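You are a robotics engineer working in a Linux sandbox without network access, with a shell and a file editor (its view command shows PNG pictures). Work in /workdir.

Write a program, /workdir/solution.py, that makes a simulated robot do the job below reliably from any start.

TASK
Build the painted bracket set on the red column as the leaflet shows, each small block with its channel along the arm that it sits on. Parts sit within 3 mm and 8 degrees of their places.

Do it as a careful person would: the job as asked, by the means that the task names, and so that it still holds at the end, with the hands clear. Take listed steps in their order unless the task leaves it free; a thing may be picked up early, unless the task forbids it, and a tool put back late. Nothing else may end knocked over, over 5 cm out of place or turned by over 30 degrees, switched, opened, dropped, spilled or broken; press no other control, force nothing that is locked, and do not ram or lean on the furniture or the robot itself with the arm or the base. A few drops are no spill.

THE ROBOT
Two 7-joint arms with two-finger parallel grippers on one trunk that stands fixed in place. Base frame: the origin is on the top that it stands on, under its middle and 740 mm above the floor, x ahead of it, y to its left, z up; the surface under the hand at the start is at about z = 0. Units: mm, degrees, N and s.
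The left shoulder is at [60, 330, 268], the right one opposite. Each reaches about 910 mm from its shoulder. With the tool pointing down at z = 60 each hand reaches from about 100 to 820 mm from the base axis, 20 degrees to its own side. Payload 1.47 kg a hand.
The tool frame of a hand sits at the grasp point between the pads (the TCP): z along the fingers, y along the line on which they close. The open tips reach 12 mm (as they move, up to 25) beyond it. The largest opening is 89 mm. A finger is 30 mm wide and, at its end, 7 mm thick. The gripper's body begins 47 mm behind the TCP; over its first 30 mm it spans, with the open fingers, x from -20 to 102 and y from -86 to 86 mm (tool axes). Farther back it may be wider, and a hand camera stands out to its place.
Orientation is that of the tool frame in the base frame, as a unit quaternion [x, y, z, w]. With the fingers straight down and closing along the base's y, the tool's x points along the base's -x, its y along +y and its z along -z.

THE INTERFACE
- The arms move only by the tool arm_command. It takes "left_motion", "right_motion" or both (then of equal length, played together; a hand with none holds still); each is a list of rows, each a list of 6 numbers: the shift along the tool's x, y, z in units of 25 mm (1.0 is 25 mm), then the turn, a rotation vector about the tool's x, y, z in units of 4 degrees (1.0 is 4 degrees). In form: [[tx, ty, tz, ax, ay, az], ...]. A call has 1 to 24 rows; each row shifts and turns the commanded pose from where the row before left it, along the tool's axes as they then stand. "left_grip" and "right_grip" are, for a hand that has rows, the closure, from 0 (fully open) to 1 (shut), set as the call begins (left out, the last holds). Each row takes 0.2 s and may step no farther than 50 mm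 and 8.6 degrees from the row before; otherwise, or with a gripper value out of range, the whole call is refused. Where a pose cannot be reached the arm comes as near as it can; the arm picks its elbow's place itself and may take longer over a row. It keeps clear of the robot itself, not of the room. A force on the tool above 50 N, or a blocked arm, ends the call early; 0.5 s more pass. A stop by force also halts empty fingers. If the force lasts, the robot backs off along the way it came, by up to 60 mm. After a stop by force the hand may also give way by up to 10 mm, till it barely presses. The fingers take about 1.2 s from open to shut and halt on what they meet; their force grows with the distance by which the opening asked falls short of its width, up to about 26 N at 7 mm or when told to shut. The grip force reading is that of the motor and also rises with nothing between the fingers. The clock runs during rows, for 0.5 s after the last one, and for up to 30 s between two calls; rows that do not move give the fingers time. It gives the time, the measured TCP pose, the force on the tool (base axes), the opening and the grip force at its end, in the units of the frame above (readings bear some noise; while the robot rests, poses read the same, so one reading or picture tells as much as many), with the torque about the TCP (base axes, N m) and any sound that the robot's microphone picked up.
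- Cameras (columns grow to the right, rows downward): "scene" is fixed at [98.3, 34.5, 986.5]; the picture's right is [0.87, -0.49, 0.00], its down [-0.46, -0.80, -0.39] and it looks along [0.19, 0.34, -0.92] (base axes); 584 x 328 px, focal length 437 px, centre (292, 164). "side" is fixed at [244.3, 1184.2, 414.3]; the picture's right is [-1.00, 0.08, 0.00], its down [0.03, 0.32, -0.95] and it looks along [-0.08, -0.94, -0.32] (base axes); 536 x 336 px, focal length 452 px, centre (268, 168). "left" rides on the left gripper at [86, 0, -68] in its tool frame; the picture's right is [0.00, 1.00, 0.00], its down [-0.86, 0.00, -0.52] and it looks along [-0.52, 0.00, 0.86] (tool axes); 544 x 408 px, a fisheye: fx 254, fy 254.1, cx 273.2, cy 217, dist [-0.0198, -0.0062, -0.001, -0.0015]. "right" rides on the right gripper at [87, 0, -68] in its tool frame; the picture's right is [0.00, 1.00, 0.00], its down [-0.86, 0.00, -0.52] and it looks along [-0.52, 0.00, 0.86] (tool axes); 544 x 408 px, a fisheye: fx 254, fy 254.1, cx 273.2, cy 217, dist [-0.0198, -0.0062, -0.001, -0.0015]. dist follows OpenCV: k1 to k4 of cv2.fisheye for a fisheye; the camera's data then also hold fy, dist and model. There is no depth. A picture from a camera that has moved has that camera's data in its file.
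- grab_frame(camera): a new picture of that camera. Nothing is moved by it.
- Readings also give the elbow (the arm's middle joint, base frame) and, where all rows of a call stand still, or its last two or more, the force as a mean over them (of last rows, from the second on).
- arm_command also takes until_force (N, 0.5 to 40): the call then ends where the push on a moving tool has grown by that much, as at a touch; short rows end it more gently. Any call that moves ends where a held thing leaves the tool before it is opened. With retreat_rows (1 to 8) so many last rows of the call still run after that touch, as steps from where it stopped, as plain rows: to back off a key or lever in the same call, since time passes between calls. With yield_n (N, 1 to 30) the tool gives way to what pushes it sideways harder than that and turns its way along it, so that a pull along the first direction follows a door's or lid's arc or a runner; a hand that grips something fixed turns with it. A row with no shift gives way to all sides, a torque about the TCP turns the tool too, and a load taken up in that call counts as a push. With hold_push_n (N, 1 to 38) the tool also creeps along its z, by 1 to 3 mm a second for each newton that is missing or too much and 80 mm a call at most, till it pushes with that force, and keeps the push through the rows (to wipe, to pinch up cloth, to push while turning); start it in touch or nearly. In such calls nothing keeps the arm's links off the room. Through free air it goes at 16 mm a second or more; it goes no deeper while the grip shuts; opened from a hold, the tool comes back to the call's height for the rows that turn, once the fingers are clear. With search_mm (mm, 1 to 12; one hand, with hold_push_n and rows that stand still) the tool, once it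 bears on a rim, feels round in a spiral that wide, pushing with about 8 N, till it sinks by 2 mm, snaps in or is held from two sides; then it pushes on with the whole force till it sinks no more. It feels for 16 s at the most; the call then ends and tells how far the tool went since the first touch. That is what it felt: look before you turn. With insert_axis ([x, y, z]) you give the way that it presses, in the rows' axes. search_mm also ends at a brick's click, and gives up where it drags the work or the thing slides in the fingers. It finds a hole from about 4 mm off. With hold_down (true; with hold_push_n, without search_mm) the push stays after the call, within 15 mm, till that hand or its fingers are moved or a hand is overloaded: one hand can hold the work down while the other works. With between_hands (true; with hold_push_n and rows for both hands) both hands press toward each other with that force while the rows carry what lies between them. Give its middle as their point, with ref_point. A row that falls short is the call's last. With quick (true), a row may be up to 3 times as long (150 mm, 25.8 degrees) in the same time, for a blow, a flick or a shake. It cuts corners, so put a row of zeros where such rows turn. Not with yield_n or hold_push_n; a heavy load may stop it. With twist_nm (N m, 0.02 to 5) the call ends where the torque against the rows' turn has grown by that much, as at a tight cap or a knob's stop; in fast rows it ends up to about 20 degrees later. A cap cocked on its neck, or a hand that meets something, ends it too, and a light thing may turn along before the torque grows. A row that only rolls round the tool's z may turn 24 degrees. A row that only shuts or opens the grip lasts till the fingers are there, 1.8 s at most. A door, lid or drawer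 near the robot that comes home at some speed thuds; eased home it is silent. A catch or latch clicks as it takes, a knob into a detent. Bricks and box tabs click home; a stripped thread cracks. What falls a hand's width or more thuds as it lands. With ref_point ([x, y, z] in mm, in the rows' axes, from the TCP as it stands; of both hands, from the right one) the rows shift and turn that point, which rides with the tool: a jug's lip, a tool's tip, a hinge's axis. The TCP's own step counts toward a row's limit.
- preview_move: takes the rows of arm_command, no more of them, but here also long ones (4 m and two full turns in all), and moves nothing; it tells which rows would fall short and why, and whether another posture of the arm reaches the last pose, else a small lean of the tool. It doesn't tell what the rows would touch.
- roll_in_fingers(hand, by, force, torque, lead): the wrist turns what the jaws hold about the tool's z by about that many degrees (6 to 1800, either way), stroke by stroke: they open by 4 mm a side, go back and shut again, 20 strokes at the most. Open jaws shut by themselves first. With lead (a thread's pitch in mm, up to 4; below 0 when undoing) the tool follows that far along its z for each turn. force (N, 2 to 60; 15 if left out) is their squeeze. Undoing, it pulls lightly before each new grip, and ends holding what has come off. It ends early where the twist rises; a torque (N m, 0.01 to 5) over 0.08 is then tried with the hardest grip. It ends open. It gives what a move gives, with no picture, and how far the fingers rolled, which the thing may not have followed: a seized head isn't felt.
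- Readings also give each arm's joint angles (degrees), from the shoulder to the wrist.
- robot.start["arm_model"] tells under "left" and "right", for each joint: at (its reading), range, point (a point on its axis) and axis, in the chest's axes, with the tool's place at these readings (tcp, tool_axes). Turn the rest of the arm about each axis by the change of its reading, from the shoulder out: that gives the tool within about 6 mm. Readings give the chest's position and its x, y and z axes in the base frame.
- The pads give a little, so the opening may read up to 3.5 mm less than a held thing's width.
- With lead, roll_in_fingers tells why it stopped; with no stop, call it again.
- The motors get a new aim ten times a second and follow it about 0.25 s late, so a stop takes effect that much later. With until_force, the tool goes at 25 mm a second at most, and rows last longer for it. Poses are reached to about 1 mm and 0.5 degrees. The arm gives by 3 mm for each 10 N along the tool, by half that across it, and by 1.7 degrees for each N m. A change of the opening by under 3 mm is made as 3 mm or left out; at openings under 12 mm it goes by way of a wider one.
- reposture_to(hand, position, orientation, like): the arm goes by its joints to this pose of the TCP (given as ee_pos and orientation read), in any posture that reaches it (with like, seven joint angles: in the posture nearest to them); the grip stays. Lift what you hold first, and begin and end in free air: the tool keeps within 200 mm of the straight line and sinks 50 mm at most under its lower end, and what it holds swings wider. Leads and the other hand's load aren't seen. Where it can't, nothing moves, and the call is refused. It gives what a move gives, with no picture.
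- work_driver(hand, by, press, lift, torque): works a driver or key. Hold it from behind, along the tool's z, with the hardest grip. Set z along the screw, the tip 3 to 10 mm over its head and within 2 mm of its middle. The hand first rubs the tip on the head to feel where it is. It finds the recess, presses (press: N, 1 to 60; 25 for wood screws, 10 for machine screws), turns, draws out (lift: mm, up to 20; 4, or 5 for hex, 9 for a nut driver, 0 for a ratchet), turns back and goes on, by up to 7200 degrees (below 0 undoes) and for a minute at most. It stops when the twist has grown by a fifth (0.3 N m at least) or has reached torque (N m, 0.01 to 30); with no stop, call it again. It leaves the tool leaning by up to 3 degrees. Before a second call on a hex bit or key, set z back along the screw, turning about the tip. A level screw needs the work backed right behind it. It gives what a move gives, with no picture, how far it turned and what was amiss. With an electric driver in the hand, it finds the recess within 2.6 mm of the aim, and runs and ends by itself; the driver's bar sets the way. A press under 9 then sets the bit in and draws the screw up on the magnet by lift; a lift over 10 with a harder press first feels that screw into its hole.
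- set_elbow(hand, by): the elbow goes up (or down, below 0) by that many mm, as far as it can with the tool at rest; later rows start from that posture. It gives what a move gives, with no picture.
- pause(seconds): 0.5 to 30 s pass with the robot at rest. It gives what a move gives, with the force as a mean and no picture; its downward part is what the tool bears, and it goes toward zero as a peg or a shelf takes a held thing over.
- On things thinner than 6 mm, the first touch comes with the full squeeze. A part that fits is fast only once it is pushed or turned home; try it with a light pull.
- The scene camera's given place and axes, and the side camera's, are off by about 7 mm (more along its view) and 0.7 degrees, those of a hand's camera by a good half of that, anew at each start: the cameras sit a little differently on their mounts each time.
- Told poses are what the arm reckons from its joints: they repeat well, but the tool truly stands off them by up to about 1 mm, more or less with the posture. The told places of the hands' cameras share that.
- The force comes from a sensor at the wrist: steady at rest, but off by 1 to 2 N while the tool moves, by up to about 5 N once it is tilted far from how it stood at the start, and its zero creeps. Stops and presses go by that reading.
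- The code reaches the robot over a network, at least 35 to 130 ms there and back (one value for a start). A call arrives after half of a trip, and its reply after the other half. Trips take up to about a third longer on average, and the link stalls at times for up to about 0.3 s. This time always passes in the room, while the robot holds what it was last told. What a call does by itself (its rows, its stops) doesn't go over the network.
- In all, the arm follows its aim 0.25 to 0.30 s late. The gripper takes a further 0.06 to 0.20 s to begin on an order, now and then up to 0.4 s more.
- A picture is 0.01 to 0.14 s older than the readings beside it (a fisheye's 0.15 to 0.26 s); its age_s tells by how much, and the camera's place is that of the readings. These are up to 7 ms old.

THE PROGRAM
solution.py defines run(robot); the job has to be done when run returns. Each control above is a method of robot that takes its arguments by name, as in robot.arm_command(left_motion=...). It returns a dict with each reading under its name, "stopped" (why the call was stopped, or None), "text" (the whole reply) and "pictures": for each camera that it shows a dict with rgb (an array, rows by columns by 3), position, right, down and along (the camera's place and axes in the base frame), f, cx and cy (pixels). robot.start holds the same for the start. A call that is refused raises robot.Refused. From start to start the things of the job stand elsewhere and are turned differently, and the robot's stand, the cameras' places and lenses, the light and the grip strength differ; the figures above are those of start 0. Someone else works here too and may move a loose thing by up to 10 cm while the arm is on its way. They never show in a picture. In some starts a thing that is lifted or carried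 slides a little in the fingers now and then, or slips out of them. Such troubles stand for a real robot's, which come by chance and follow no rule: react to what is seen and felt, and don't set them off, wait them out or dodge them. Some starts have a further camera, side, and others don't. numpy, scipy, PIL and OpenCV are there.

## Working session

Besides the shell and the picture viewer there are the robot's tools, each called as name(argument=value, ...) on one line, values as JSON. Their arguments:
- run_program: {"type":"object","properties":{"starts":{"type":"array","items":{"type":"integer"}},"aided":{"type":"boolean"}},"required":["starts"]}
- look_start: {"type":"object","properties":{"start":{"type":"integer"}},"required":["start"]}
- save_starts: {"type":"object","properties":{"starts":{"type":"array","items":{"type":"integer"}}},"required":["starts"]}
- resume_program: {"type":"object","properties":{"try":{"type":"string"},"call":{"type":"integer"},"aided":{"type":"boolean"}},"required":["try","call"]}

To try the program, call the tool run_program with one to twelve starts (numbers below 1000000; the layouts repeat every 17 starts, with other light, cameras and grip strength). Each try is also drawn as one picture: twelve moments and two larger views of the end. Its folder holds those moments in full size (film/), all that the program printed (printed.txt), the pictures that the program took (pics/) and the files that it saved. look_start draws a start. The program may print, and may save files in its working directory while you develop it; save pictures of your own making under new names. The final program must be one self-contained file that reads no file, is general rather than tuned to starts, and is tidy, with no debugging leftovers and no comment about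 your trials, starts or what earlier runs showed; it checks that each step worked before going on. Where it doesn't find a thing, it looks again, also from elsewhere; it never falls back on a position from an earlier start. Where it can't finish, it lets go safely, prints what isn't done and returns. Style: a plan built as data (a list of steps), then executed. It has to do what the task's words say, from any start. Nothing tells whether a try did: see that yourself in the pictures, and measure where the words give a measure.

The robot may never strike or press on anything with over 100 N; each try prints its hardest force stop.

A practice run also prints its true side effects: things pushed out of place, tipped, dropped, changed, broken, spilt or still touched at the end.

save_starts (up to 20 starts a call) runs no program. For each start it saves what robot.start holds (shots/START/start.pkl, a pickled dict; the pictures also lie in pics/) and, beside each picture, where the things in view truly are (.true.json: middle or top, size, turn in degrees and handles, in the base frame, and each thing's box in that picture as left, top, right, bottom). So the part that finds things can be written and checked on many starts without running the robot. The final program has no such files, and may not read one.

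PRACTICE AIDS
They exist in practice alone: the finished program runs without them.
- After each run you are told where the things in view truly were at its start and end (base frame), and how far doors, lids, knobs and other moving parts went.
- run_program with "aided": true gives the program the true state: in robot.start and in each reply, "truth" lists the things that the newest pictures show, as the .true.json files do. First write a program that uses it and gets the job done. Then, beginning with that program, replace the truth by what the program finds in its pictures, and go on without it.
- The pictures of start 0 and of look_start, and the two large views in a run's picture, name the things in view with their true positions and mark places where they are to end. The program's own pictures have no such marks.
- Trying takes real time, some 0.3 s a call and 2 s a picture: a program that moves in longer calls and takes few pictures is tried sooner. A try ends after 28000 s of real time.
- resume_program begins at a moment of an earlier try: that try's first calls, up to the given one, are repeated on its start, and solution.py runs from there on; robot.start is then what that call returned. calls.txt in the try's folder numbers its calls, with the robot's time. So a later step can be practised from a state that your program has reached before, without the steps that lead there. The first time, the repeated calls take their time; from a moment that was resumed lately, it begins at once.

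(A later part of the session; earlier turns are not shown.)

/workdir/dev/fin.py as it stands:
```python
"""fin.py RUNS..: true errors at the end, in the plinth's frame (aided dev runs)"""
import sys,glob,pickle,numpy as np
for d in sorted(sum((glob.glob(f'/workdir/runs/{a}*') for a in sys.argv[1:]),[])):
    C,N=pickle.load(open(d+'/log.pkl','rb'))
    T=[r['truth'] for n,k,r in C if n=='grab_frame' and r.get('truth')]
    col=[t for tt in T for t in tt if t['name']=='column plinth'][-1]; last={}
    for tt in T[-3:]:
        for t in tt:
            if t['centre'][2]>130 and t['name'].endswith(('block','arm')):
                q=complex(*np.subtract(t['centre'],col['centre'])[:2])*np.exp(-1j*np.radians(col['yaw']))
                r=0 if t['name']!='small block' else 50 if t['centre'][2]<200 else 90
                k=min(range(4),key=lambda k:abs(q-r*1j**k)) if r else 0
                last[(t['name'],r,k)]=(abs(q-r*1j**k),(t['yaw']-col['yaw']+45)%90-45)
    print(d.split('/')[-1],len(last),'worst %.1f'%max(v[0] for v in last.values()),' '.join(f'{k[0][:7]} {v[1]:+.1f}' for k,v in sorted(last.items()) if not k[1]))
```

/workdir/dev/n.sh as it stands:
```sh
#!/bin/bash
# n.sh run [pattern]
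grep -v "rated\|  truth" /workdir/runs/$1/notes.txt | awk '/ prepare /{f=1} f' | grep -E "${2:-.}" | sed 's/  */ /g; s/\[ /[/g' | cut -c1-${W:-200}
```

run_program(starts=[70,101,205,207], aided=true)

```text
start 70: the program ran to its end; ended at 2052 s after 1459 calls; force stops 0; side effects: none; picture: runs/031_start70/film.png
truly, at the start (base frame, mm): column plinth middle [324.0, 66.0, 69.0], turned -15.0 degrees; large cap block middle [153.0, -139.0, 18.0], turned -4.0 degrees; short green arm middle [377.0, 291.0, 17.0], turned -90.0 degrees; short blue arm middle [203.0, 154.0, 17.0], turned -92.0 degrees; small block middle [210.0, 34.0, 11.0], turned -80.0 degrees; small block middle [473.0, 128.0, 11.0], turned 10.0 degrees; small block middle [440.0, 14.0, 11.0], turned -74.0 degrees; small block middle [114.0, 158.0, 11.0], turned -177.0 degrees; long green arm middle [235.0, 357.0, 23.0], turned 90.0 degrees; long blue arm middle [511.0, 418.0, 23.0], turned 26.0 degrees; small block middle [354.0, -218.0, 11.0], turned 144.0 degrees; small block middle [121.0, 32.0, 11.0], turned 160.0 degrees; small block middle [317.0, 231.0, 11.0], turned -177.0 degrees; small block middle [472.0, -108.0, 11.0], turned -173.0 degrees; leaflet middle [607.0, 104.0, 133.0], turned -91.0 degrees; marble slab middle [338.0, -385.0, 89.0], turned -90.0 degrees
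truly, at the end (base frame, mm): column plinth middle [324.0, 66.0, 69.0], turned -15.0 degrees; large cap block middle [324.0, 65.0, 143.0], turned -106.0 degrees; short green arm middle [324.0, 65.0, 163.0], turned 75.0 degrees; short blue arm middle [324.0, 65.0, 163.0], turned -15.0 degrees; small block middle [337.0, 113.0, 183.0], turned 75.0 degrees; small block middle [310.0, 17.0, 183.0], turned 75.0 degrees; small block middle [347.0, 152.0, 221.0], turned -105.0 degrees; small block middle [236.0, 88.0, 221.0], turned 165.0 degrees; long green arm middle [323.0, 65.0, 195.0], turned 75.0 degrees; long blue arm middle [323.0, 65.0, 195.0], turned -15.0 degrees; small block middle [410.0, 42.0, 222.0], turned 165.0 degrees; small block middle [372.0, 52.0, 183.0], turned 165.0 degrees; small block middle [275.0, 78.0, 183.0], turned 165.0 degrees; small block middle [300.0, -22.0, 222.0], turned 75.0 degrees; screen stand middle [288.0, -620.0, 14.0], turned -90.0 degrees; carved bracket middle [244.0, -445.0, 46.0], turned 180.0 degrees
Setback at the cap block: the cap block is no longer in its place
Setback at the cap block: the right arm did not arrive: stopped in row 5 (right hand): the held thing left the tool; the commanded pose is now the measured one
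Setback at the long green arm: the left arm did not arrive: stopped in row 3 (left hand): the held thing left the tool; the commanded pose is now the measured one
The bracket set is built.
calls 1460 pictures 176 cpu 272

start 101: the program ran to its end; ended at 2176 s after 1435 calls; force stops 0; side effects: none; picture: runs/031_start101/film.png
truly, at the start (base frame, mm): column plinth middle [328.0, 350.0, 69.0], turned -90.0 degrees; large cap block middle [399.0, 45.0, 18.0], turned 2.0 degrees; short green arm middle [290.0, 588.0, 17.0], turned -92.0 degrees; short blue arm middle [442.0, 466.0, 17.0], turned 89.0 degrees; small block middle [321.0, 467.0, 11.0], turned -105.0 degrees; small block middle [183.0, 265.0, 11.0], turned 90.0 degrees; small block middle [190.0, 392.0, 11.0], turned -101.0 degrees; small block middle [451.0, -41.0, 11.0], turned -75.0 degrees; long green arm middle [161.0, 524.0, 23.0], turned -32.0 degrees; long blue arm middle [384.0, 536.0, 23.0], turned -86.0 degrees; small block middle [316.0, 184.0, 11.0], turned -19.0 degrees; small block middle [435.0, 297.0, 11.0], turned -81.0 degrees; small block middle [349.0, 246.0, 11.0], turned 171.0 degrees; small block middle [232.0, 48.0, 11.0], turned -6.0 degrees; marble slab middle [338.0, -135.0, 89.0], turned -90.0 degrees; carved bracket middle [244.0, -75.0, 46.0], turned 180.0 degrees
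truly, at the end (base frame, mm): column plinth middle [328.0, 350.0, 69.0], turned -90.0 degrees; large cap block middle [328.0, 350.0, 143.0], turned -1.0 degrees; short green arm middle [328.0, 350.0, 163.0], turned -90.0 degrees; short blue arm middle [328.0, 350.0, 163.0], turned -1.0 degrees; small block middle [328.0, 440.0, 221.0], turned 90.0 degrees; small block middle [418.0, 349.0, 221.0], turned 0.0 degrees; small block middle [327.0, 300.0, 183.0], turned 89.0 degrees; small block middle [237.0, 350.0, 222.0], turned 0.0 degrees; long green arm middle [328.0, 349.0, 195.0], turned -90.0 degrees; long blue arm middle [328.0, 350.0, 195.0], turned 180.0 degrees; small block middle [278.0, 350.0, 183.0], turned 0.0 degrees; small block middle [378.0, 349.0, 183.0], turned 0.0 degrees; small block middle [328.0, 400.0, 183.0], turned -90.0 degrees; small block middle [328.0, 259.0, 222.0], turned 90.0 degrees; grooved post middle [225.0, -583.0, 9.0], turned 87.0 degrees; grooved post middle [286.0, -583.0, 9.0], turned 93.0 degrees
Setback at the lower block 4: the fingers did not close on the small block
Setback at the long green arm: the long green arm cannot be gripped that way
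Setback at the long blue arm: the left arm did not arrive: stopped in row 3 (left hand): the held thing left the tool; the commanded pose is now the measured one
The bracket set is built.
calls 1436 pictures 185 cpu 452

start 205: the program ran to its end; ended at 1337 s after 1020 calls; force stops 0; side effects: none; picture: runs/031_start205/film.png
truly, at the start (base frame, mm): column plinth middle [324.0, 486.0, 69.0], turned -92.0 degrees; large cap block middle [355.0, 337.0, 18.0], turned 56.0 degrees; short green arm middle [209.0, 447.0, 17.0], turned 76.0 degrees; short blue arm middle [442.0, 679.0, 17.0], turned 43.0 degrees; small block middle [432.0, 532.0, 11.0], turned -112.0 degrees; small block middle [378.0, 255.0, 11.0], turned 123.0 degrees; small block middle [123.0, 464.0, 11.0], turned 155.0 degrees; small block middle [119.0, 178.0, 11.0], turned 122.0 degrees; long green arm middle [135.0, 628.0, 23.0], turned 138.0 degrees; long blue arm middle [331.0, 776.0, 23.0], turned -96.0 degrees; small block middle [430.0, 370.0, 11.0], turned 106.0 degrees; small block middle [143.0, 252.0, 11.0], turned 77.0 degrees; small block middle [376.0, 197.0, 11.0], turned -94.0 degrees; small block middle [474.0, 199.0, 11.0], turned 2.0 degrees; marble slab middle [338.0, 15.0, 89.0], turned -90.0 degrees; carved panel middle [292.0, 15.0, 25.0], turned -90.0 degrees
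truly, at the end (base frame, mm): column plinth middle [324.0, 486.0, 69.0], turned -92.0 degrees; large cap block middle [324.0, 486.0, 143.0], turned -3.0 degrees; short green arm middle [324.0, 486.0, 163.0], turned 87.0 degrees; short blue arm middle [324.0, 486.0, 163.0], turned 177.0 degrees; small block middle [275.0, 489.0, 183.0], turned 177.0 degrees; small block middle [322.0, 436.0, 183.0], turned -93.0 degrees; small block middle [328.0, 576.0, 221.0], turned 88.0 degrees; small block middle [414.0, 482.0, 221.0], turned -3.0 degrees; long green arm middle [324.0, 486.0, 195.0], turned 88.0 degrees; long blue arm middle [324.0, 486.0, 195.0], turned 177.0 degrees; small block middle [327.0, 536.0, 183.0], turned 88.0 degrees; small block middle [321.0, 396.0, 221.0], turned 88.0 degrees; small block middle [374.0, 484.0, 183.0], turned 177.0 degrees; small block middle [235.0, 491.0, 221.0], turned 177.0 degrees; grooved post middle [225.0, -433.0, 9.0], turned 87.0 degrees
Setback at the upper block 3: the small block is no longer in its place
The bracket set is built.
calls 1021 pictures 125 cpu 126

start 207: the program ran to its end; ended at 1597 s after 1208 calls; force stops 0; side effects: none; picture: runs/031_start207/film.png
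truly, at the start (base frame, mm): column plinth middle [408.0, -78.0, 69.0], turned -168.0 degrees; large cap block middle [254.0, 19.0, 18.0], turned 57.0 degrees; short green arm middle [164.0, 179.0, 17.0], turned 106.0 degrees; short blue arm middle [418.0, 179.0, 17.0], turned 73.0 degrees; small block middle [155.0, 69.0, 11.0], turned -111.0 degrees; small block middle [304.0, -340.0, 11.0], turned -169.0 degrees; small block middle [262.0, -82.0, 11.0], turned 110.0 degrees; small block middle [245.0, -173.0, 11.0], turned -59.0 degrees; long green arm middle [271.0, 210.0, 23.0], turned 74.0 degrees; long blue arm middle [353.0, 203.0, 23.0], turned -89.0 degrees; small block middle [203.0, -73.0, 11.0], turned 39.0 degrees; small block middle [339.0, -247.0, 11.0], turned 64.0 degrees; small block middle [107.0, -11.0, 11.0], turned 145.0 degrees; small block middle [444.0, -235.0, 11.0], turned 19.0 degrees; leaflet middle [612.0, 1.0, 133.0], turned -90.0 degrees
truly, at the end (base frame, mm): column plinth middle [408.0, -78.0, 69.0], turned -168.0 degrees; large cap block middle [408.0, -78.0, 143.0], turned 11.0 degrees; short green arm middle [408.0, -78.0, 163.0], turned 101.0 degrees; short blue arm middle [408.0, -78.0, 163.0], turned 11.0 degrees; small block middle [320.0, -96.0, 221.0], turned -168.0 degrees; small block middle [427.0, -166.0, 221.0], turned -78.0 degrees; small block middle [398.0, -29.0, 183.0], turned 102.0 degrees; small block middle [457.0, -68.0, 183.0], turned -168.0 degrees; long green arm middle [408.0, -78.0, 195.0], turned 102.0 degrees; long blue arm middle [408.0, -78.0, 195.0], turned -168.0 degrees; small block middle [390.0, 10.0, 221.0], turned -78.0 degrees; small block middle [359.0, -88.0, 183.0], turned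 -169.0 degrees; small block middle [496.0, -60.0, 221.0], turned -169.0 degrees; small block middle [418.0, -127.0, 183.0], turned -78.0 degrees; carved bracket middle [244.0, -545.0, 46.0], turned -180.0 degrees; carved bracket middle [244.0, -505.0, 46.0], turned -180.0 degrees
Setback at the long green arm: the long green arm does not sit in the fingers as it should
Setback at the upper block 4: the left arm did not arrive: stopped (left hand): the held thing left the tool; the commanded pose is now the measured one
The bracket set is built.
calls 1209 pictures 144 cpu 180
```

```bash
cd /workdir && for s in 70 101 205 207; do echo "== $s"; W=190 dev/n.sh 031_start$s '= turn|pinched|turned|FORCED|finish|lost|PRINT'; done; OMP_NUM_THREADS=1 python dev/fin.py 031
```

```text
== 70
[165 t244] PRINT Setback at the cap block: the cap block is no longer in its place
[226 t350] PRINT Setback at the cap block: the right arm did not arrive: stopped in row 5 (right hand): the held thing left the tool; the commanded pose is now the measured one
[644 t952] ===== turn short blue arm left 7.50 2.25 [413.6 -41.75 179.88 0.03 -0.18 26.78] [-46. 0. 33.]
[665 t986] pinched 18.00 [-0.18 -0.3 0.24 -0.01 0.14 0.08] [-0.1 0. -0.1]
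[666 t987] turned -2.30 [0.03 -0.13 0.34 -0.01 0.14 0.17] -0.09 [-0.5 0.7 0.3]
[669 t992] FORCED TWIST short blue arm -0.35 -2.60
[793 t1152] PRINT Setback at the long green arm: the left arm did not arrive: stopped in row 3 (left hand): the held thing left the tool; the commanded pose is now the measured one
[1062 t1552] ===== turn long green arm left 6.00 -4.18 [373.53 -45.08 212.16 0.22 -0.2 -61.15] [0. 0. 39.]
[1074 t1567] pinched 18.00 [-0.09 0.39 0.11 0.04 -0.15 -0.04] [0.1 -0.1 0.1]
[1075 t1568] turned 4.21 [0.01 0.19 0.11 -0.05 -0.22 -0.08] 0.04 [-0.2 -0.2 2.6]
[1078 t1572] FORCED TWIST long green arm -1.58 2.60
[1241 t1775] ===== turn long blue arm left 6.00 4.47 [397.44 -43. 220.4 -0.15 0.17 30.21] [-28. 0. 48.]
[1256 t1796] pinched 18.00 [0.29 -0.18 0.04 -0.14 0. 0.01] [0.1 0. -0.1]
[1257 t1797] turned -4.40 [0.45 -0.21 0.04 -0.14 -0. 0.02] -0.01 [-0.3 0.8 0.1]
[1260 t1801] FORCED TWIST long blue arm 1.87 -2.60
[1376 t1942] finish [-1.28 -1.23 -1.84 -1.31 -1.41] [0.00 0.26 0.56 0.39 1.38 1.13 0.71 1.54 1.42 0.77 2.45 2.50 1.58 2.77]
[1376 t1942] ===== turn long blue arm left 6.00 -1.41 [397.82 -43.17 220.55 -0.2 0.16 26.86] [-28. 0. 48.]
[1391 t1964] pinched 18.00 [-0.13 -0.28 0.82 0.02 0.07 -0.06] [0.1 0.1 0.2]
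[1392 t1966] turned 1.42 [-0.12 -0.35 0.61 -0.09 0.09 0.02] -0.08 [0.3 -0.8 2.6]
[1413 t1989] finish [-0.15 -0.10 -0.72 -0.70 -0.08] [0.00 0.07 0.37 0.18 0.26 0.24 0.23 0.39 0.92 0.71 1.44 1.63 1.01 0.74]
[1413 t1989] ===== turn long green arm left 7.00 -0.70 [387.96 -48.77 220.31 0.16 -0.02 -56.8 ] [-28. 0. 48.]
[1431 t2016] pinched 18.00 [-0.02 0.31 0.37 -0.25 0.17 -0.06] [0.2 -0.2 0.2]
[1432 t2018] turned 0.82 [-0.01 -0.39 0.27 -0.09 0.14 -0.4 ] 0.34 [0.5 1.5 2.3]
[1453 t2040] finish [-0.23 -0.18 -0.80 -0.54 -0.41] [0.00 0.24 0.57 0.31 0.22 0.59 0.23 0.71 1.50 1.12 1.26 1.83 1.02 1.47]
[1459 t2052] PRINT The bracket set is built.
== 101
[432 t662] ===== turn short blue arm left 7.60 2.08 [223.94 5.27 179.3 -0.27 0.03 -5.73] [46. 0. 33.]
[450 t685] pinched 18.00 [-0.19 0.49 0.29 0.11 0.03 0.12] [0.1 0.1 -0.1]
[451 t687] turned -2.32 [-0.14 -0.07 0.19 0.11 -0.09 -0.08] 0.20 [0.4 1.3 0.2]
[454 t691] FORCED TWIST short blue arm -0.52 -2.60
[516 t769] PRINT Setback at the lower block 4: the fingers did not close on the small block
[783 t1215] PRINT Setback at the long green arm: the long green arm cannot be gripped that way
[921 t1425] ===== turn long green arm left 6.00 -4.79 [269.06 4.08 212.5 0.57 0.23 -96.25] [0. 0. 39.]
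[938 t1452] pinched 18.00 [0.17 0.21 -0.05 0.06 -0.05 0.01] [0.2 -0.1 0. ]
[939 t1453] turned 4.72 [0.27 0.31 -0.05 0.13 -0.12 -0.09] 0.10 [0.2 0.4 0.2]
[942 t1457] FORCED TWIST long green arm -2.19 2.60
[1002 t1567] PRINT Setback at the long blue arm: the left arm did not arrive: stopped in row 3 (left hand): the held thing left the tool; the commanded pose is now the measured one
[1215 t1873] ===== turn long blue arm left 6.00 4.28 [297.22 3.96 220.39 -0.26 0.28 -2.1 ] [-28. 0. 48.]
[1227 t1890] pinched 18.00 [0.2 -0.04 -0.01 0.09 -0.04 0.11] [-0.2 0.1 0.2]
[1228 t1892] turned -4.37 [0.61 -0.1 -0.3 0.1 -0.06 -0.1 ] 0.21 [-0.7 0.7 0.4]
[1231 t1896] FORCED TWIST long blue arm 1.68 -2.60
[1355 t2065] finish [-2.02 -1.88 -2.25 -2.42 -2.36] [0.00 0.56 0.59 0.45 2.47 1.60 2.56 2.44 0.93 0.53 4.46 3.51 3.59 4.10]
[1355 t2065] ===== turn long green arm left 7.00 -2.42 [267.37 -1.98 219.92 0.22 0.2 -90.52] [-28. 0. 48.]
[1373 t2094] pinched 18.00 [0.23 0.82 -0.38 -0.14 -0.08 -0.02] [-0.2 -0.1 0. ]
[1374 t2095] turned 2.35 [0.08 0.64 -0.38 -0.14 -0.08 -0.11] 0.09 [-0.2 0. 0.4]
[1392 t2114] finish [-0.15 0.00 -0.37 -0.38 -1.52] [0.00 0.29 0.29 0.14 0.49 0.49 0.96 0.75 0.56 0.21 0.93 0.94 2.37 2.79]
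[1392 t2114] ===== turn long blue arm left 6.00 -1.52 [296.97 3.58 220.23 -0.32 0.11 -5.05] [-28. 0. 48.]
[1408 t2140] pinched 18.00 [0.21 0.14 0.12 -0.16 0.01 0.08] [0.1 0.2 -0.1]
[1409 t2141] turned 1.43 [0.2 0.74 0.22 -0.27 0.13 0.03] 0.05 [0. -0.5 0.2]
[1430 t2166] finish [1.25 1.40 1.03 -0.11 -0.10] [0.00 0.39 0.33 0.23 0.68 1.03 0.65 0.71 0.55 0.28 0.77 0.95 0.34 0.82]
[1435 t2176] PRINT The bracket set is built.
== 205
[408 t543] ===== turn short blue arm left 7.50 2.67 [346.66 26.29 179.28 -0.11 -0.52 -28.8 ] [-46. 0. 33.]
[423 t564] pinched 17.90 [0.44 0.32 0.61 -0.03 -0.01 -0.15] [0.1 -0.1 -0.2]
[424 t566] turned -2.55 [0.17 -0.44 0.22 -0.04 -0.01 -0.01] -0.14 [-0.6 2.3 0. ]
[427 t569] FORCED TWIST short blue arm 0.07 -2.60
[582 t760] ===== turn long green arm left 6.00 0.23 [307.56 30.46 211.36 0.01 -0.13 -125.24] [0. 0. 39.]
[597 t780] pinched 17.90 [0.04 0.11 -0.07 -0.06 -0.03 -0.15] [0.1 0.1 0. ]
[598 t782] turned -0.23 [-0.06 0.11 -0.07 -0.06 -0.02 0.08] -0.23 [-0.1 0. -0.1]
[601 t785] FORCED TWIST long green arm -2.37 -2.60
[765 t992] ===== turn long blue arm left 6.00 0.55 [330.36 27.67 220.09 -0.15 -0.18 -32.46] [-28. 0. 48.]
[780 t1010] pinched 17.90 [-0.32 0.13 0.64 0.03 -0.02 -0.05] [0. 0.1 -0.2]
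[781 t1011] turned -0.53 [-0.1 0.39 0.54 0.03 0.09 0.14] -0.18 [0.3 -0.4 2.4]
[784 t1015] FORCED TWIST long blue arm -2.05 -2.60
[795 t1028] PRINT Setback at the upper block 3: the small block is no longer in its place
[981 t1286] finish [-2.25 -2.12 -2.43 -2.28 -2.13] [0.00 0.42 0.51 0.07 1.65 2.09 2.22 2.38 0.29 0.11 3.54 4.15 3.55 3.28]
[981 t1286] ===== turn long green arm left 7.00 -2.28 [292.28 25.97 219.95 -0.03 0.02 -120.65] [-28. 0. 48.]
[996 t1310] pinched 17.90 [-0.3 -0.06 0.14 0.04 -0.15 0.05] [0.2 -0.1 0. ]
[997 t1311] turned 2.22 [-0.18 0. 0.04 0.13 -0.07 -0.31] 0.35 [0.3 -0.4 2.8]
[1015 t1329] finish [0.33 0.46 0.15 0.41 -0.34] [0.00 0.44 0.46 0.04 0.63 0.24 0.49 0.31 0.38 0.18 0.78 0.57 0.65 0.48]
[1020 t1337] PRINT The bracket set is built.
== 207
[400 t517] ===== turn short blue arm left 7.50 -2.47 [517.53 -53.94 180.52 -0.19 -0.44 -114.21] [46. -0. 33.]
[412 t532] pinched 18.00 [0.22 0.29 0.52 0.02 0.08 -0.09] [0. 0.4 0. ]
[413 t533] turned 2.50 [0.06 0.05 0.21 0.12 0.09 0.07] -0.15 [-1.5 1.7 2.5]
[416 t536] FORCED TWIST short blue arm 0.13 2.60
[551 t698] PRINT Setback at the long green arm: the long green arm does not sit in the fingers as it should
[658 t832] ===== turn long green arm left 6.00 4.60 [538.48 -49.49 212.22 -0.22 -0.29 -26.9 ] [0. 0. 39.]
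[670 t846] pinched 18.00 [-0.6 -0.06 -0.04 -0.08 -0.02 0.12] [0.4 -0.3 0. ]
[671 t848] turned -4.80 [-0.6 0.04 -0.04 -0.1 -0.01 -0.13] 0.25 [0.1 0.1 0.1]
[674 t851] FORCED TWIST long green arm 2.00 -2.60
[842 t1075] ===== turn long blue arm left 6.00 -0.36 [523.31 -52.03 220.84 0.61 0.09 -119.09] [28. -0. 48.]
[856 t1092] pinched 18.00 [-0.28 -0.21 0.03 -0.02 -0.05 -0.22] [0. -0.3 -0.2]
[857 t1094] turned 0.18 [-0.29 -0.12 0.03 -0.03 0.06 0.18] -0.40 [-0.2 0. -0.4]
[860 t1097] FORCED TWIST long blue arm -2.96 -2.60
[942 t1208] PRINT Setback at the upper block 4: the left arm did not arrive: stopped (left hand): the held thing left the tool; the commanded pose is now the measured one
[1102 t1450] finish [-2.10 -2.14 -2.07 -2.12 -2.08] [0.00 0.36 0.45 0.44 1.74 1.67 0.97 2.43 0.80 0.28 3.72 2.80 2.68 3.73]
[1102 t1450] ===== turn long green arm left 7.00 -2.12 [561.19 -50.99 220.43 -0.22 -0.11 -29.38] [-28. 0. 48.]
[1123 t1482] pinched 18.00 [0.07 0. 0.51 0. -0.09 0.1 ] [0.4 -0.1 0. ]
[1124 t1483] turned 2.09 [-0.13 -0.08 0.61 0.01 -0.1 -0.03] 0.14 [0. 0. 0.]
[1151 t1515] finish [-0.21 -0.25 -0.18 -0.21 -1.33] [0.00 0.43 0.38 0.42 0.52 0.55 0.77 0.97 0.54 0.27 0.56 0.71 1.53 1.36]
[1151 t1515] ===== turn long blue arm left 6.00 -1.33 [523.71 -52.21 220.51 0.53 0.18 -117.48] [28. -0. 48.]
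[1174 t1551] pinched 18.00 [0.33 -0.04 0.26 -0.1 0. -0.26] [-0.1 -0.1 0.3]
[1175 t1552] turned 1.66 [0.28 0.66 0.26 -0.1 0.01 -0.2 ] -0.06 [0.4 -0.5 0.1]
[1202 t1586] finish [-0.17 -0.21 -0.14 -0.22 -0.29] [0.00 0.40 0.23 0.32 0.40 0.29 0.67 0.90 0.14 0.35 0.23 0.39 0.43 0.65]
[1208 t1597] PRINT The bracket set is built.
031_start101 13 worst 1.0 large c -1.0 long bl +0.0 long gr +0.0 short b -1.0 short g +0.0
031_start205 13 worst 2.1 large c -1.0 long bl -1.0 long gr +0.0 short b -1.0 short g -1.0
031_start207 13 worst 0.7 large c -1.0 long bl +0.0 long gr +0.0 short b -1.0 short g -1.0
031_start70 13 worst 1.7 large c -1.0 long bl +0.0 long gr +0.0 short b +0.0 short g +0.0
```

```bash
cd /workdir && for s in 70 101 205 207; do echo "== $s"; dev/n.sh 031_start$s '\] column [0-9]|FORCED' | awk '{ if ($3=="FORCED") printf "\nFORCED %s\n",$NF; else printf "%s/%s/%s/%s  ",$4,$5,$(NF-2),$NF }'; echo; done; W=150 dev/n.sh 031_start207 'after|down|hold' | head -60
```

```text
== 70
0.91/1/75.40/[]  0.88/1/75.32/[]  0.88/1/75.37/[]  0.91/1/75.26/[]  0.94/1/75.32/0.09  0.93/1/75.32/0.04  0.95/1/75.36/0.00  0.92/1/75.38/-0.04  0.93/1/75.40/0.03  0.92/1/75.37/-0.13  0.92/1/75.34/-0.17  0.94/1/75.37/-0.48  0.89/1/75.34/-0.35  
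FORCED -2.60
0.68/1/75.42/-2.07  0.87/1/75.31/-1.90  0.84/1/75.35/-1.56  0.86/1/75.33/-1.48  0.91/1/75.11/-1.48  0.91/1/75.47/-1.83  0.93/1/75.35/-1.58  0.93/1/75.32/-1.53  
FORCED 2.60
0.82/3/75.29/2.43  0.80/1/75.27/2.03  0.87/1/75.32/2.01  0.91/1/75.30/1.91  0.94/1/75.36/1.86  0.94/1/75.34/1.84  0.87/1/75.24/1.97  
FORCED -2.60
0.82/2/75.42/-2.08  0.88/1/75.59/-2.10  0.86/1/75.50/-1.84  0.90/1/75.40/-1.44  0.84/1/75.10/-1.28  0.91/1/75.40/-1.54  0.80/1/75.14/-0.15  0.88/1/75.33/-0.30  0.82/1/75.33/-0.23  
== 101
0.86/1/90.03/[]  0.86/1/90.03/[]  0.96/1/90.07/0.16  0.97/1/89.98/0.05  0.90/1/90.07/-0.01  0.92/1/89.93/0.06  0.91/1/89.93/0.08  0.92/1/90.11/-0.15  0.94/1/90.02/-0.04  0.93/1/90.05/-0.41  0.83/1/90.05/-0.34  
FORCED -2.60
0.84/1/90.06/-2.52  0.89/1/90.02/-2.43  0.93/1/89.94/-2.47  0.94/1/90.05/-2.48  0.94/1/90.05/-2.07  0.94/1/90.06/-2.17  0.90/1/89.82/-1.92  0.92/1/90.02/-1.98  0.91/1/90.05/-1.99  
FORCED 2.60
0.80/3/89.96/2.12  0.89/1/89.97/2.15  0.80/1/90.00/1.87  0.81/1/90.14/1.59  0.89/1/90.04/1.93  0.86/1/90.00/2.09  0.89/1/90.18/1.86  0.86/1/90.02/1.94  
FORCED -2.60
0.71/2/89.59/-1.36  0.84/1/89.80/-1.83  0.64/5/89.80/-1.82  0.82/1/89.45/-1.64  0.83/1/89.92/-2.02  0.88/1/90.11/-2.15  0.72/1/90.05/-0.15  0.90/1/90.06/-0.22  0.71/1/90.00/1.25  
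== 205
0.88/1/87.53/[]  0.94/1/87.49/[]  0.97/1/87.46/0.02  0.98/1/87.51/-0.21  0.95/1/87.46/0.02  0.93/1/87.50/-0.24  0.92/1/87.47/-0.25  0.94/1/87.57/0.06  0.92/1/87.50/0.09  0.93/1/87.41/0.05  0.89/1/87.58/-0.18  
FORCED -2.60
0.79/1/87.45/-2.29  0.89/1/87.50/-2.18  0.87/1/87.48/-2.34  0.90/1/87.29/-2.23  0.88/1/87.94/-2.83  0.92/1/87.59/-2.53  0.93/1/87.53/-2.34  
FORCED -2.60
0.90/1/87.61/-2.51  0.88/1/87.53/-2.38  0.82/1/87.34/-2.13  0.74/1/87.59/-2.40  0.78/1/87.17/-2.00  0.81/1/87.26/-2.21  0.85/1/87.48/-2.47  
FORCED -2.60
0.84/1/87.60/-2.83  0.92/1/87.52/-2.71  0.94/1/87.48/-2.32  0.82/1/87.32/-2.14  0.86/1/87.55/-2.31  0.84/1/87.60/-2.25  0.87/1/87.58/-2.25  0.74/1/87.15/0.33  
== 207
0.90/1/101.69/[]  0.90/1/101.63/[]  0.90/1/101.67/0.03  0.91/1/101.64/-0.01  0.93/1/101.69/-0.21  0.90/1/101.53/0.41  0.91/1/101.48/0.39  0.92/1/101.36/0.51  0.87/1/101.67/0.22  0.86/1/101.72/0.10  0.89/1/101.62/0.25  
FORCED 2.60
0.78/1/101.86/2.40  0.79/1/101.80/2.47  0.87/1/101.75/2.51  0.86/1/101.61/2.30  0.87/1/101.99/1.87  0.91/1/101.55/2.22  0.92/1/101.61/2.19  0.91/1/101.63/2.24  
FORCED -2.60
0.67/2/101.40/-2.59  0.82/1/101.66/-2.17  0.92/1/101.67/-2.09  0.87/1/101.67/-1.99  0.78/1/101.76/-2.35  0.76/1/101.84/-2.44  0.73/1/102.21/-2.71  
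FORCED -2.60
0.79/1/101.79/-2.31  0.85/1/101.80/-2.27  0.77/1/101.80/-2.41  0.82/1/101.31/-1.83  0.72/1/100.81/-1.13  0.78/1/101.74/-2.10  0.79/1/102.00/-2.43  0.68/1/101.65/-0.21  0.77/1/101.82/-0.38  0.73/1/101.86/-0.17  
[156 t219] hold 0.83 0.83 steady [-0.46 -0.26 -0.18 0.18 0.07 0.14]
[171 t243] down [0 0] [0.07 0.03 0.11 -0.09 -0.09 -0.06] [-1.70 3.30 5.90] True
[182 t253] after cap block 0.91 0.91 1.00 [0.3 -0.38 0.9 -0.18 -0.1 0.08] to column [-0.44 -0.22 0.9 -0. 0.07 0.08]
[218 t301] hold 0.77 0.77 steady [-0.14 -0.27 0.06 0.09 -0.03 0.12]
[230 t322] down [0 0] [0.45 0.07 0.68 -0.01 0.1 -0.12] [-1.00 -1.50 4.60] True
[241 t330] after short green arm 0.91 0.91 0.8447876 [0.39 -0.36 0.82 -0.45 -0.14 -0.07] to column [-0.62 -0.3 0.98 0.01 0.35 -0.07]
[275 t371] hold 0.85 0.85 steady [-0.43 -0.12 0.04 0.09 -0.02 0.29]
[290 t393] down [0 0] [0.01 0.27 0.31 -0.2 -0.14 0.09] [-0.90 1.50 3.40] True
[301 t402] after short blue arm 0.95 0.95 0.84821427 [-0.05 -0.08 0.65 -0.31 0.32 0.44] to column [0.06 0.07 0.88 0.12 -0.42 0.44]
[327 t430] hold 0.69 0.69 steady [-0.58 -0.14 -0.01 0.06 0.05 -0.11]
[341 t451] down [0 0] [0.47 -0.47 0.42 -0.18 0.06 0.08] [-0.50 1.50 3.10] True
[352 t461] after lower block 1 0.94 0.94 1.00 [0. -0.52 0.48 -0.01 0.04 -0.01] to column [-0.51 0.1 0.71 0.1 -0.12 0.25]
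[378 t492] hold 0.83 0.83 steady [-0.98 -0.05 0.05 0.04 -0.06 -0.03]
[389 t508] down [0 0] [0.49 -0.03 0.22 -0.05 0.07 -0.04] [0.50 0.20 1.90] True
[400 t517] after lower block 2 0.89 0.89 1.00 [0.43 0.16 -0.02 0.11 -0.24 -0.08] to column [-0.04 -1.01 -0.02 -0.2 -0.18 -0.08]
[442 t566] hold 0.80 0.80 steady [0.04 0.27 0.01 0.03 -0. 0.03]
[456 t586] down [0 0] [0.07 0.03 0.51 0.02 -0.02 -0.27] [-0.80 1.60 2.90] True
[467 t595] after lower block 3 0.78 0.78 1.00 [-0.16 -0.21 0.75 0.34 0.58 0.21] to column [-0.37 2.59 0.8 -0.58 -0.54 2.44]
[493 t624] hold 0.65 0.88 SLID [-1.68 -0.03 -0.85 0.01 -0.76 0.09]
[504 t641] down [0 0] [0.22 -0.37 -0.51 0.01 -0.25 0.05] [2.00 1.10 2.50] True
[515 t650] after lower block 4 0.95 0.95 1.00 [-0.62 -0.17 0.36 0.21 -0.41 0.32] to column [0.3 -1.6 0.45 -0.24 0.39 2.36]
[551 t698] hold 0.48 0.48 steady [-0.25 0.56 -0.08 0.07 -0.02 0.04]
[598 t756] after lower block 4 0.92 0.92 1.00 [-0.66 -0.04 0.59 0.42 0.04 0.03] to column [0.41 -1.23 0.65 -0.54 0.01 1.64]
[598 t756] after lower block 3 0.96 0.96 1.00 [-0.18 -0.2 0.18 0.06 0.27 -0.2 ] to column [0.15 1.89 0.33 -0.24 -0.3 1.4 ]
[598 t756] after lower block 2 0.93 0.93 1.00 [0.64 -0.15 0.58 0.04 -0.29 0.24] to column [-0.61 -2.14 0.58 -0.24 -0.1 1.77]
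[598 t756] after lower block 1 0.97 0.97 1.00 [-0.48 -0.5 0.64 -0.21 -0.13 -0.2 ] to column [-0.5 1.77 0.65 -0.03 0.11 1.33]
[634 t803] hold 0.69 0.69 steady [-0.29 -0.16 0.06 0.18 -0.1 0.28]
[647 t823] down [0 0] [0.04 -0.27 0.5 0.12 -0.16 -0.03] [-0.40 1.80 3.20] True
[658 t832] after long green arm 0.85 0.85 1.00 [0.52 -0.61 0.61 -0.23 -0.28 -0.06] to column [-0.89 -0.36 0.79 -0.18 0.17 2. ]
[710 t902] hold 0.62 0.89 SLID [-1.12 -0.54 -0.08 -0.08 0.04 0.06]
[724 t928] down [0 0] [0.37 0.79 0. 0.1 -0.16 0.06] [-1.80 -1.30 5.70] True
[735 t937] after long blue arm 0.93 0.93 0.9797297 [0.61 0.21 0.25 0.57 -0.12 -0.65] to column [-0.54 0.41 0.3 -0.66 0.17 -2.69]
[767 t980] hold 0.88 0.88 steady [-0.65 -0.24 -0. -0.11 -0.02 0.16]
[779 t996] down [0 0] [0.2 0.11 -0.2 -0.04 0.19 -0.21] [-0.40 2.10 2.90] True
[790 t1006] after upper block 1 0.96 0.96 1.00 [0.03 -0.62 0.34 0.68 0.35 -0.09] to column [-1.47 -4.05 0.57 0.27 -0.85 -2.11]
[816 t1043] hold 0.74 0.74 steady [-0.21 -0.09 -0.02 -0.04 -0.05 0.07]
[831 t1066] down [0 0] [0.38 -0.22 -1.73 0.1 -0.18 0.14] [0.20 0.30 2.90] True
[842 t1075] after upper block 2 0.92 0.92 1.00 [0.44 0.61 -0.5 0.24 -1.08 0.01] to column [-0.51 2.11 -0.5 -1.06 -0.16 -2.23]
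[892 t1140] hold 0.80 0.80 steady [0.64 1.12 0.01 0.08 -0.01 -0.03]
[906 t1160] down [0 0] [0.07 -0.1 -0.4 0.07 0.09 0.05] [-1.80 -0.90 2.20] True
[917 t1170] after upper block 3 0.90 0.90 1.00 [0.45 -0.03 -0.68 0.24 0.1 -0.01] to column [-1.1 -3.05 -0.68 -0.38 -0.1 -2.03]
[987 t1261] after upper block 3 0.90 0.90 1.00 [0.68 -0.18 -0.11 0.22 0.25 0.06] to column [-1.33 -3.03 -0.1 -0.38 -0.25 -2.09]
[987 t1261] after upper block 2 0.93 0.93 1.00 [0.34 0.05 0.19 0.24 -0.96 0.06] to column [-0.65 2.49 0.19 -0.94 -0.18 -2.15]
[987 t1261] after upper block 1 0.91 0.91 1.00 [-0.15 0.26 0.58 0.38 0.21 0.31] to column [-0.68 -4.52 0.57 0.18 -0.53 -1.9 ]
[1049 t1385] hold 0.80 0.80 steady [-1.03 -0.8 -0. -0.01 0.01 -0. ]
[1058 t1399] down [0 0] [0.35 0.06 5.32 0.11 -0.17 -0.09] [1.10 0.10 1.30] True
[1073 t1419] down [-1.20 0] [1.25 0.16 -2.28 0.11 -0.17 -0.09] [0.80 -0.20 1.30] True
[1084 t1428] after upper block 4 0.94 0.94 1.00 [-0.17 -0.27 0.44 0.22 -0.66 -0.34] to column [-0.5 2.3 0.43 -0.22 0.64 -1.21]
[1102 t1450] after upper block 4 0.96 0.96 1.00 [-0.08 -0.17 0.58 0.35 -0.56 -0.36] to column [-0.35 3.71 0.58 -0.36 0.57 -2.2 ]
[1102 t1450] after upper block 3 0.94 0.94 1.00 [-0.23 -0.15 0.13 0.13 -0.26 -0.09] to column [-0.32 -2.66 0.13 -0.2 0.23 -1.93]
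[1102 t1450] after upper block 2 0.94 0.94 1.00 [0.08 -0.18 0.23 -0.07 -0.41 -0.03] to column [-0.89 2.65 0.24 -0.34 0.03 -1.93]
[1102 t1450] after upper block 1 0.96 0.96 1.00 [-0.19 0.18 0.63 0.51 0.1 0.18] to column [-0.58 -3.68 0.63 0.05 -0.64 -1.72]
[1151 t1515] after upper block 4 0.74 0.74 1.00 [0.96 -0.48 -0.97 1.16 -0.22 -0.75] to column [-0.74 1.14 -0.97 -1.22 0.4 -0.75]
[1151 t1515] after upper block 3 0.93 0.93 1.00 [-0.11 1.52 0.36 0.22 -0.75 -0.84] to column [-0.2 -1.51 0.37 -0.19 0.74 -0.84]
[1151 t1515] after upper block 2 0.88 0.88 1.00 [0.29 -0.49 0.15 -0.02 -0.25 -0.17] to column [-0.69 -0.16 0.15 -0.2 -0.05 -0.17]
[1151 t1515] after upper block 1 0.91 0.91 1.00 [0.06 -0.26 0.61 0.48 0.06 0.11] to column [-0.37 -0.43 0.61 0.01 -0.6 0.11]
[1202 t1586] after upper block 4 0.95 0.95 1.00 [0.36 1.61 0.72 0.7 -0.4 0.38] to column [-0.31 0.57 0.72 -0.73 0.48 -0.69]
[1202 t1586] after upper block 3 0.91 0.91 1.00 [0.24 -1.28 0.26 0.57 -0.75 0.93] to column [0.05 -0.43 0.26 -0.53 0.8 -0.14]
[1202 t1586] after upper block 2 0.93 0.93 1.00 [0.06 -0.38 0.23 -0.12 -0.15 -0.17] to column [-0.39 0.02 0.23 -0.08 0.03 -0.17]
[1202 t1586] after upper block 1 0.93 0.93 1.00 [0.01 0.12 0.38 0.5 -0.18 0.13] to column [0.07 -0.22 0.38 -0.23 -0.57 0.12]
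```

```bash
cd /workdir && W=175 dev/n.sh 031_start101 | awk '{c=substr($1,2)+0} c>=495 && c<=930' | grep -v "confirm small\|after" | head -70
```

```text
[502 t749] column 0.89 1 [0.13 0.24 -0.44 -0. 0. -0.04] yaw 90.02 twist -2.43
[502 t749] ===== lower block 4 left 6.00 True [182.59 265.07 0.34] [144.47 -31.44 32.56 -0.07 -24.99 122.17]
[516 t769] gripped 0.00 [-0.43 0.06 -0.44 -0.08 0.06 -0.1 ]
[516 t769] PRINT Setback at the lower block 4: the fingers did not close on the small block
[536 t797] column 0.93 1 [-0.26 0.12 -0.05 0. -0. -0.08] yaw 89.94 twist -2.47
[536 t797] notice lower block 4 3 0.19 True
[536 t797] notice long green arm 3 0.16 True
[536 t797] confirm long green arm 0.88 [0.28 0.31 -0.63 0.01 0.01 -0.14]
[536 t797] confirm long blue arm 0.95 [-0.17 0.37 -0.14 0.01 0. 0.06]
[536 t797] lump gold [848.52 295.51 7.63] 85.00 0.52 [small block [850.73 295.54 12.84] 169.28 -0.99 False]
[536 t797] true near small block [435.00 195.00 11.00] 180.00 0
[613 t904] confirm long green arm 0.91 [0.29 -0.22 0.07 -0. 0. -0.02]
[613 t904] confirm long blue arm 0.95 [-0.11 -0.02 0.2 0.01 0. -0.03]
[636 t940] lump gold [232.92 300.82 10.26] 53.00 0.91 [small block [235.25 301.6 10.47] 0.00 -0.03 True]
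[636 t940] true near small block [235.00 302.00 11.00] 82.00 0
[636 t940] ===== push small block [235.25 301.6 10.47] 4.53 left [207.05 -23.34 32.62 -0. 35. -51.66] [-17.34 64.72 0. 0. 0. 0. ]
[662 t1002] confirm long green arm 0.88 [-0.17 0.45 -0.23 0.01 0. 0.04]
[662 t1002] confirm long blue arm 0.90 [-0.56 10.67 -0.28 0. -0.02 0.13]
[680 t1026] lump gold [229.48 321.62 13.03] 49.00 0.91 [small block [230.54 321.16 10.51] 0.00 0.01 True]
[680 t1026] true near small block [231.00 321.00 11.00] 83.00 0
[680 t1026] UNKNOWN long blue arm [384.00 536.00 23.00] -86.00 0 [0.00 45.00]
[680 t1026] ===== lower block 4 left 12.00 True [435.54 195.11 -0.26] [399.51 -19.74 27.71 0.03 0.01 -160.7 ]
[694 t1070] gripped 29.90 [-0.18 0.21 -0.03 0.19 0.01 -0.18]
[706 t1085] hold 0.81 0.81 steady [-0.79 0.54 0.01 -0.02 0. -0.01]
[706 t1085] true held [0.99 -0.27 -0.15] tilt 2 mine 0.21
[706 t1085] column 0.94 1 [0.05 -0.03 0.4 -0. -0. 0.11] yaw 90.05 twist -2.48
[717 t1104] down [0 0] [-0.08 -0.18 -0.57 0.21 0.01 0.08] [2.10 -1.10 2.40] True
[728 t1114] column 0.94 1 [-0.05 -0.2 -0.24 -0. -0. -0. ] yaw 90.05 twist -2.07
[728 t1114] ===== push small block [230.54 321.16 10.51] 3.48 left [195.55 -18.58 32.64 -0. 35. -56.42] [-13.46 50.23 0. 0. 0. 0. ]
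[754 t1152] confirm long green arm 0.88 [-0.14 0.27 -0.23 0.01 0. 0.02]
[754 t1152] confirm long blue arm 0.89 [-0.02 0.1 -0.28 0. -0.01 -0.07]
[772 t1177] lump gold [223.87 342.23 12.94] 53.00 0.93 [small block [225.38 340.73 10.44] 0.00 -0.06 True]
[772 t1177] true near small block [226.00 341.00 11.00] 84.00 0
[772 t1177] UNKNOWN long blue arm [384.00 536.00 23.00] -86.00 0 [0.00 45.00]
[772 t1177] ===== long green arm left 0.70 True [160.32 524.31 -0.94] [218.95 62.57 38.06 0.06 0.02 -94.22]
[783 t1215] confirm long green arm 0.89 [0.3 -1.13 0.68 0. -0. 0.02]
[783 t1215] PRINT Setback at the long green arm: the long green arm cannot be gripped that way
[821 t1260] column 0.94 1 [0.03 0.22 -0.08 0. -0. 0.01] yaw 90.06 twist -2.17
[821 t1260] notice long green arm 4 0.18 True
[821 t1260] confirm long green arm 0.93 [0.15 0.21 -0.12 -0. -0.01 -0.01]
[821 t1260] confirm long blue arm 0.94 [0.67 -10.87 0.36 -0.01 0.01 -0.09]
[821 t1260] ===== push small block [225.38 340.73 10.74] 4.25 left [185.17 -13.32 32.86 -0. 35. -61.68] [-13.46 50.23 0. 0. 0. 0. ]
[847 t1304] confirm long green arm 0.86 [-0.55 0.72 -0.56 0. 0. -0.03]
[847 t1304] confirm long blue arm 0.93 [-0.06 0.03 0.91 0. -0. 0.03]
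[865 t1329] lump gold [220.56 362.64 10.48] 45.00 0.91 [small block [220.77 361.66 10.52] 0.00 0.02 True]
[865 t1329] true near small block [221.00 362.00 11.00] 85.00 0
[865 t1329] ===== long green arm left 3.00 True [160.21 524.11 -0.94] [219.16 63.93 40.74 -0.05 11.98 84.41]
[876 t1364] confirm long green arm 0.86 [0.59 -0.49 0.78 -0.04 -0.06 0.06]
[879 t1370] gripped 18.00 [-0.35 0.31 -0.51 0.04 0.1 -0.13]
[895 t1389] hold 0.31 0.55 SLID [2.23 0.51 4.19 0.07 0.37 -0.2 ]
[895 t1389] true held [-0.42 -0.26 0.88] tilt 0 mine 0.35
[895 t1389] column 0.90 1 [0.32 0.23 0.4 -0. 0. -0.24] yaw 89.82 twist -1.92
[910 t1415] down [0 0] [-0.02 0.26 1.56 0.01 0.13 0.12] [0.80 -1.40 3.40] True
[921 t1425] column 0.92 1 [0.12 -0.13 -0.38 -0. 0. 0.2 ] yaw 90.02 twist -1.98
[921 t1425] ===== turn long green arm left 6.00 -4.79 [269.06 4.08 212.5 0.57 0.23 -96.25] [0. 0. 39.]
```

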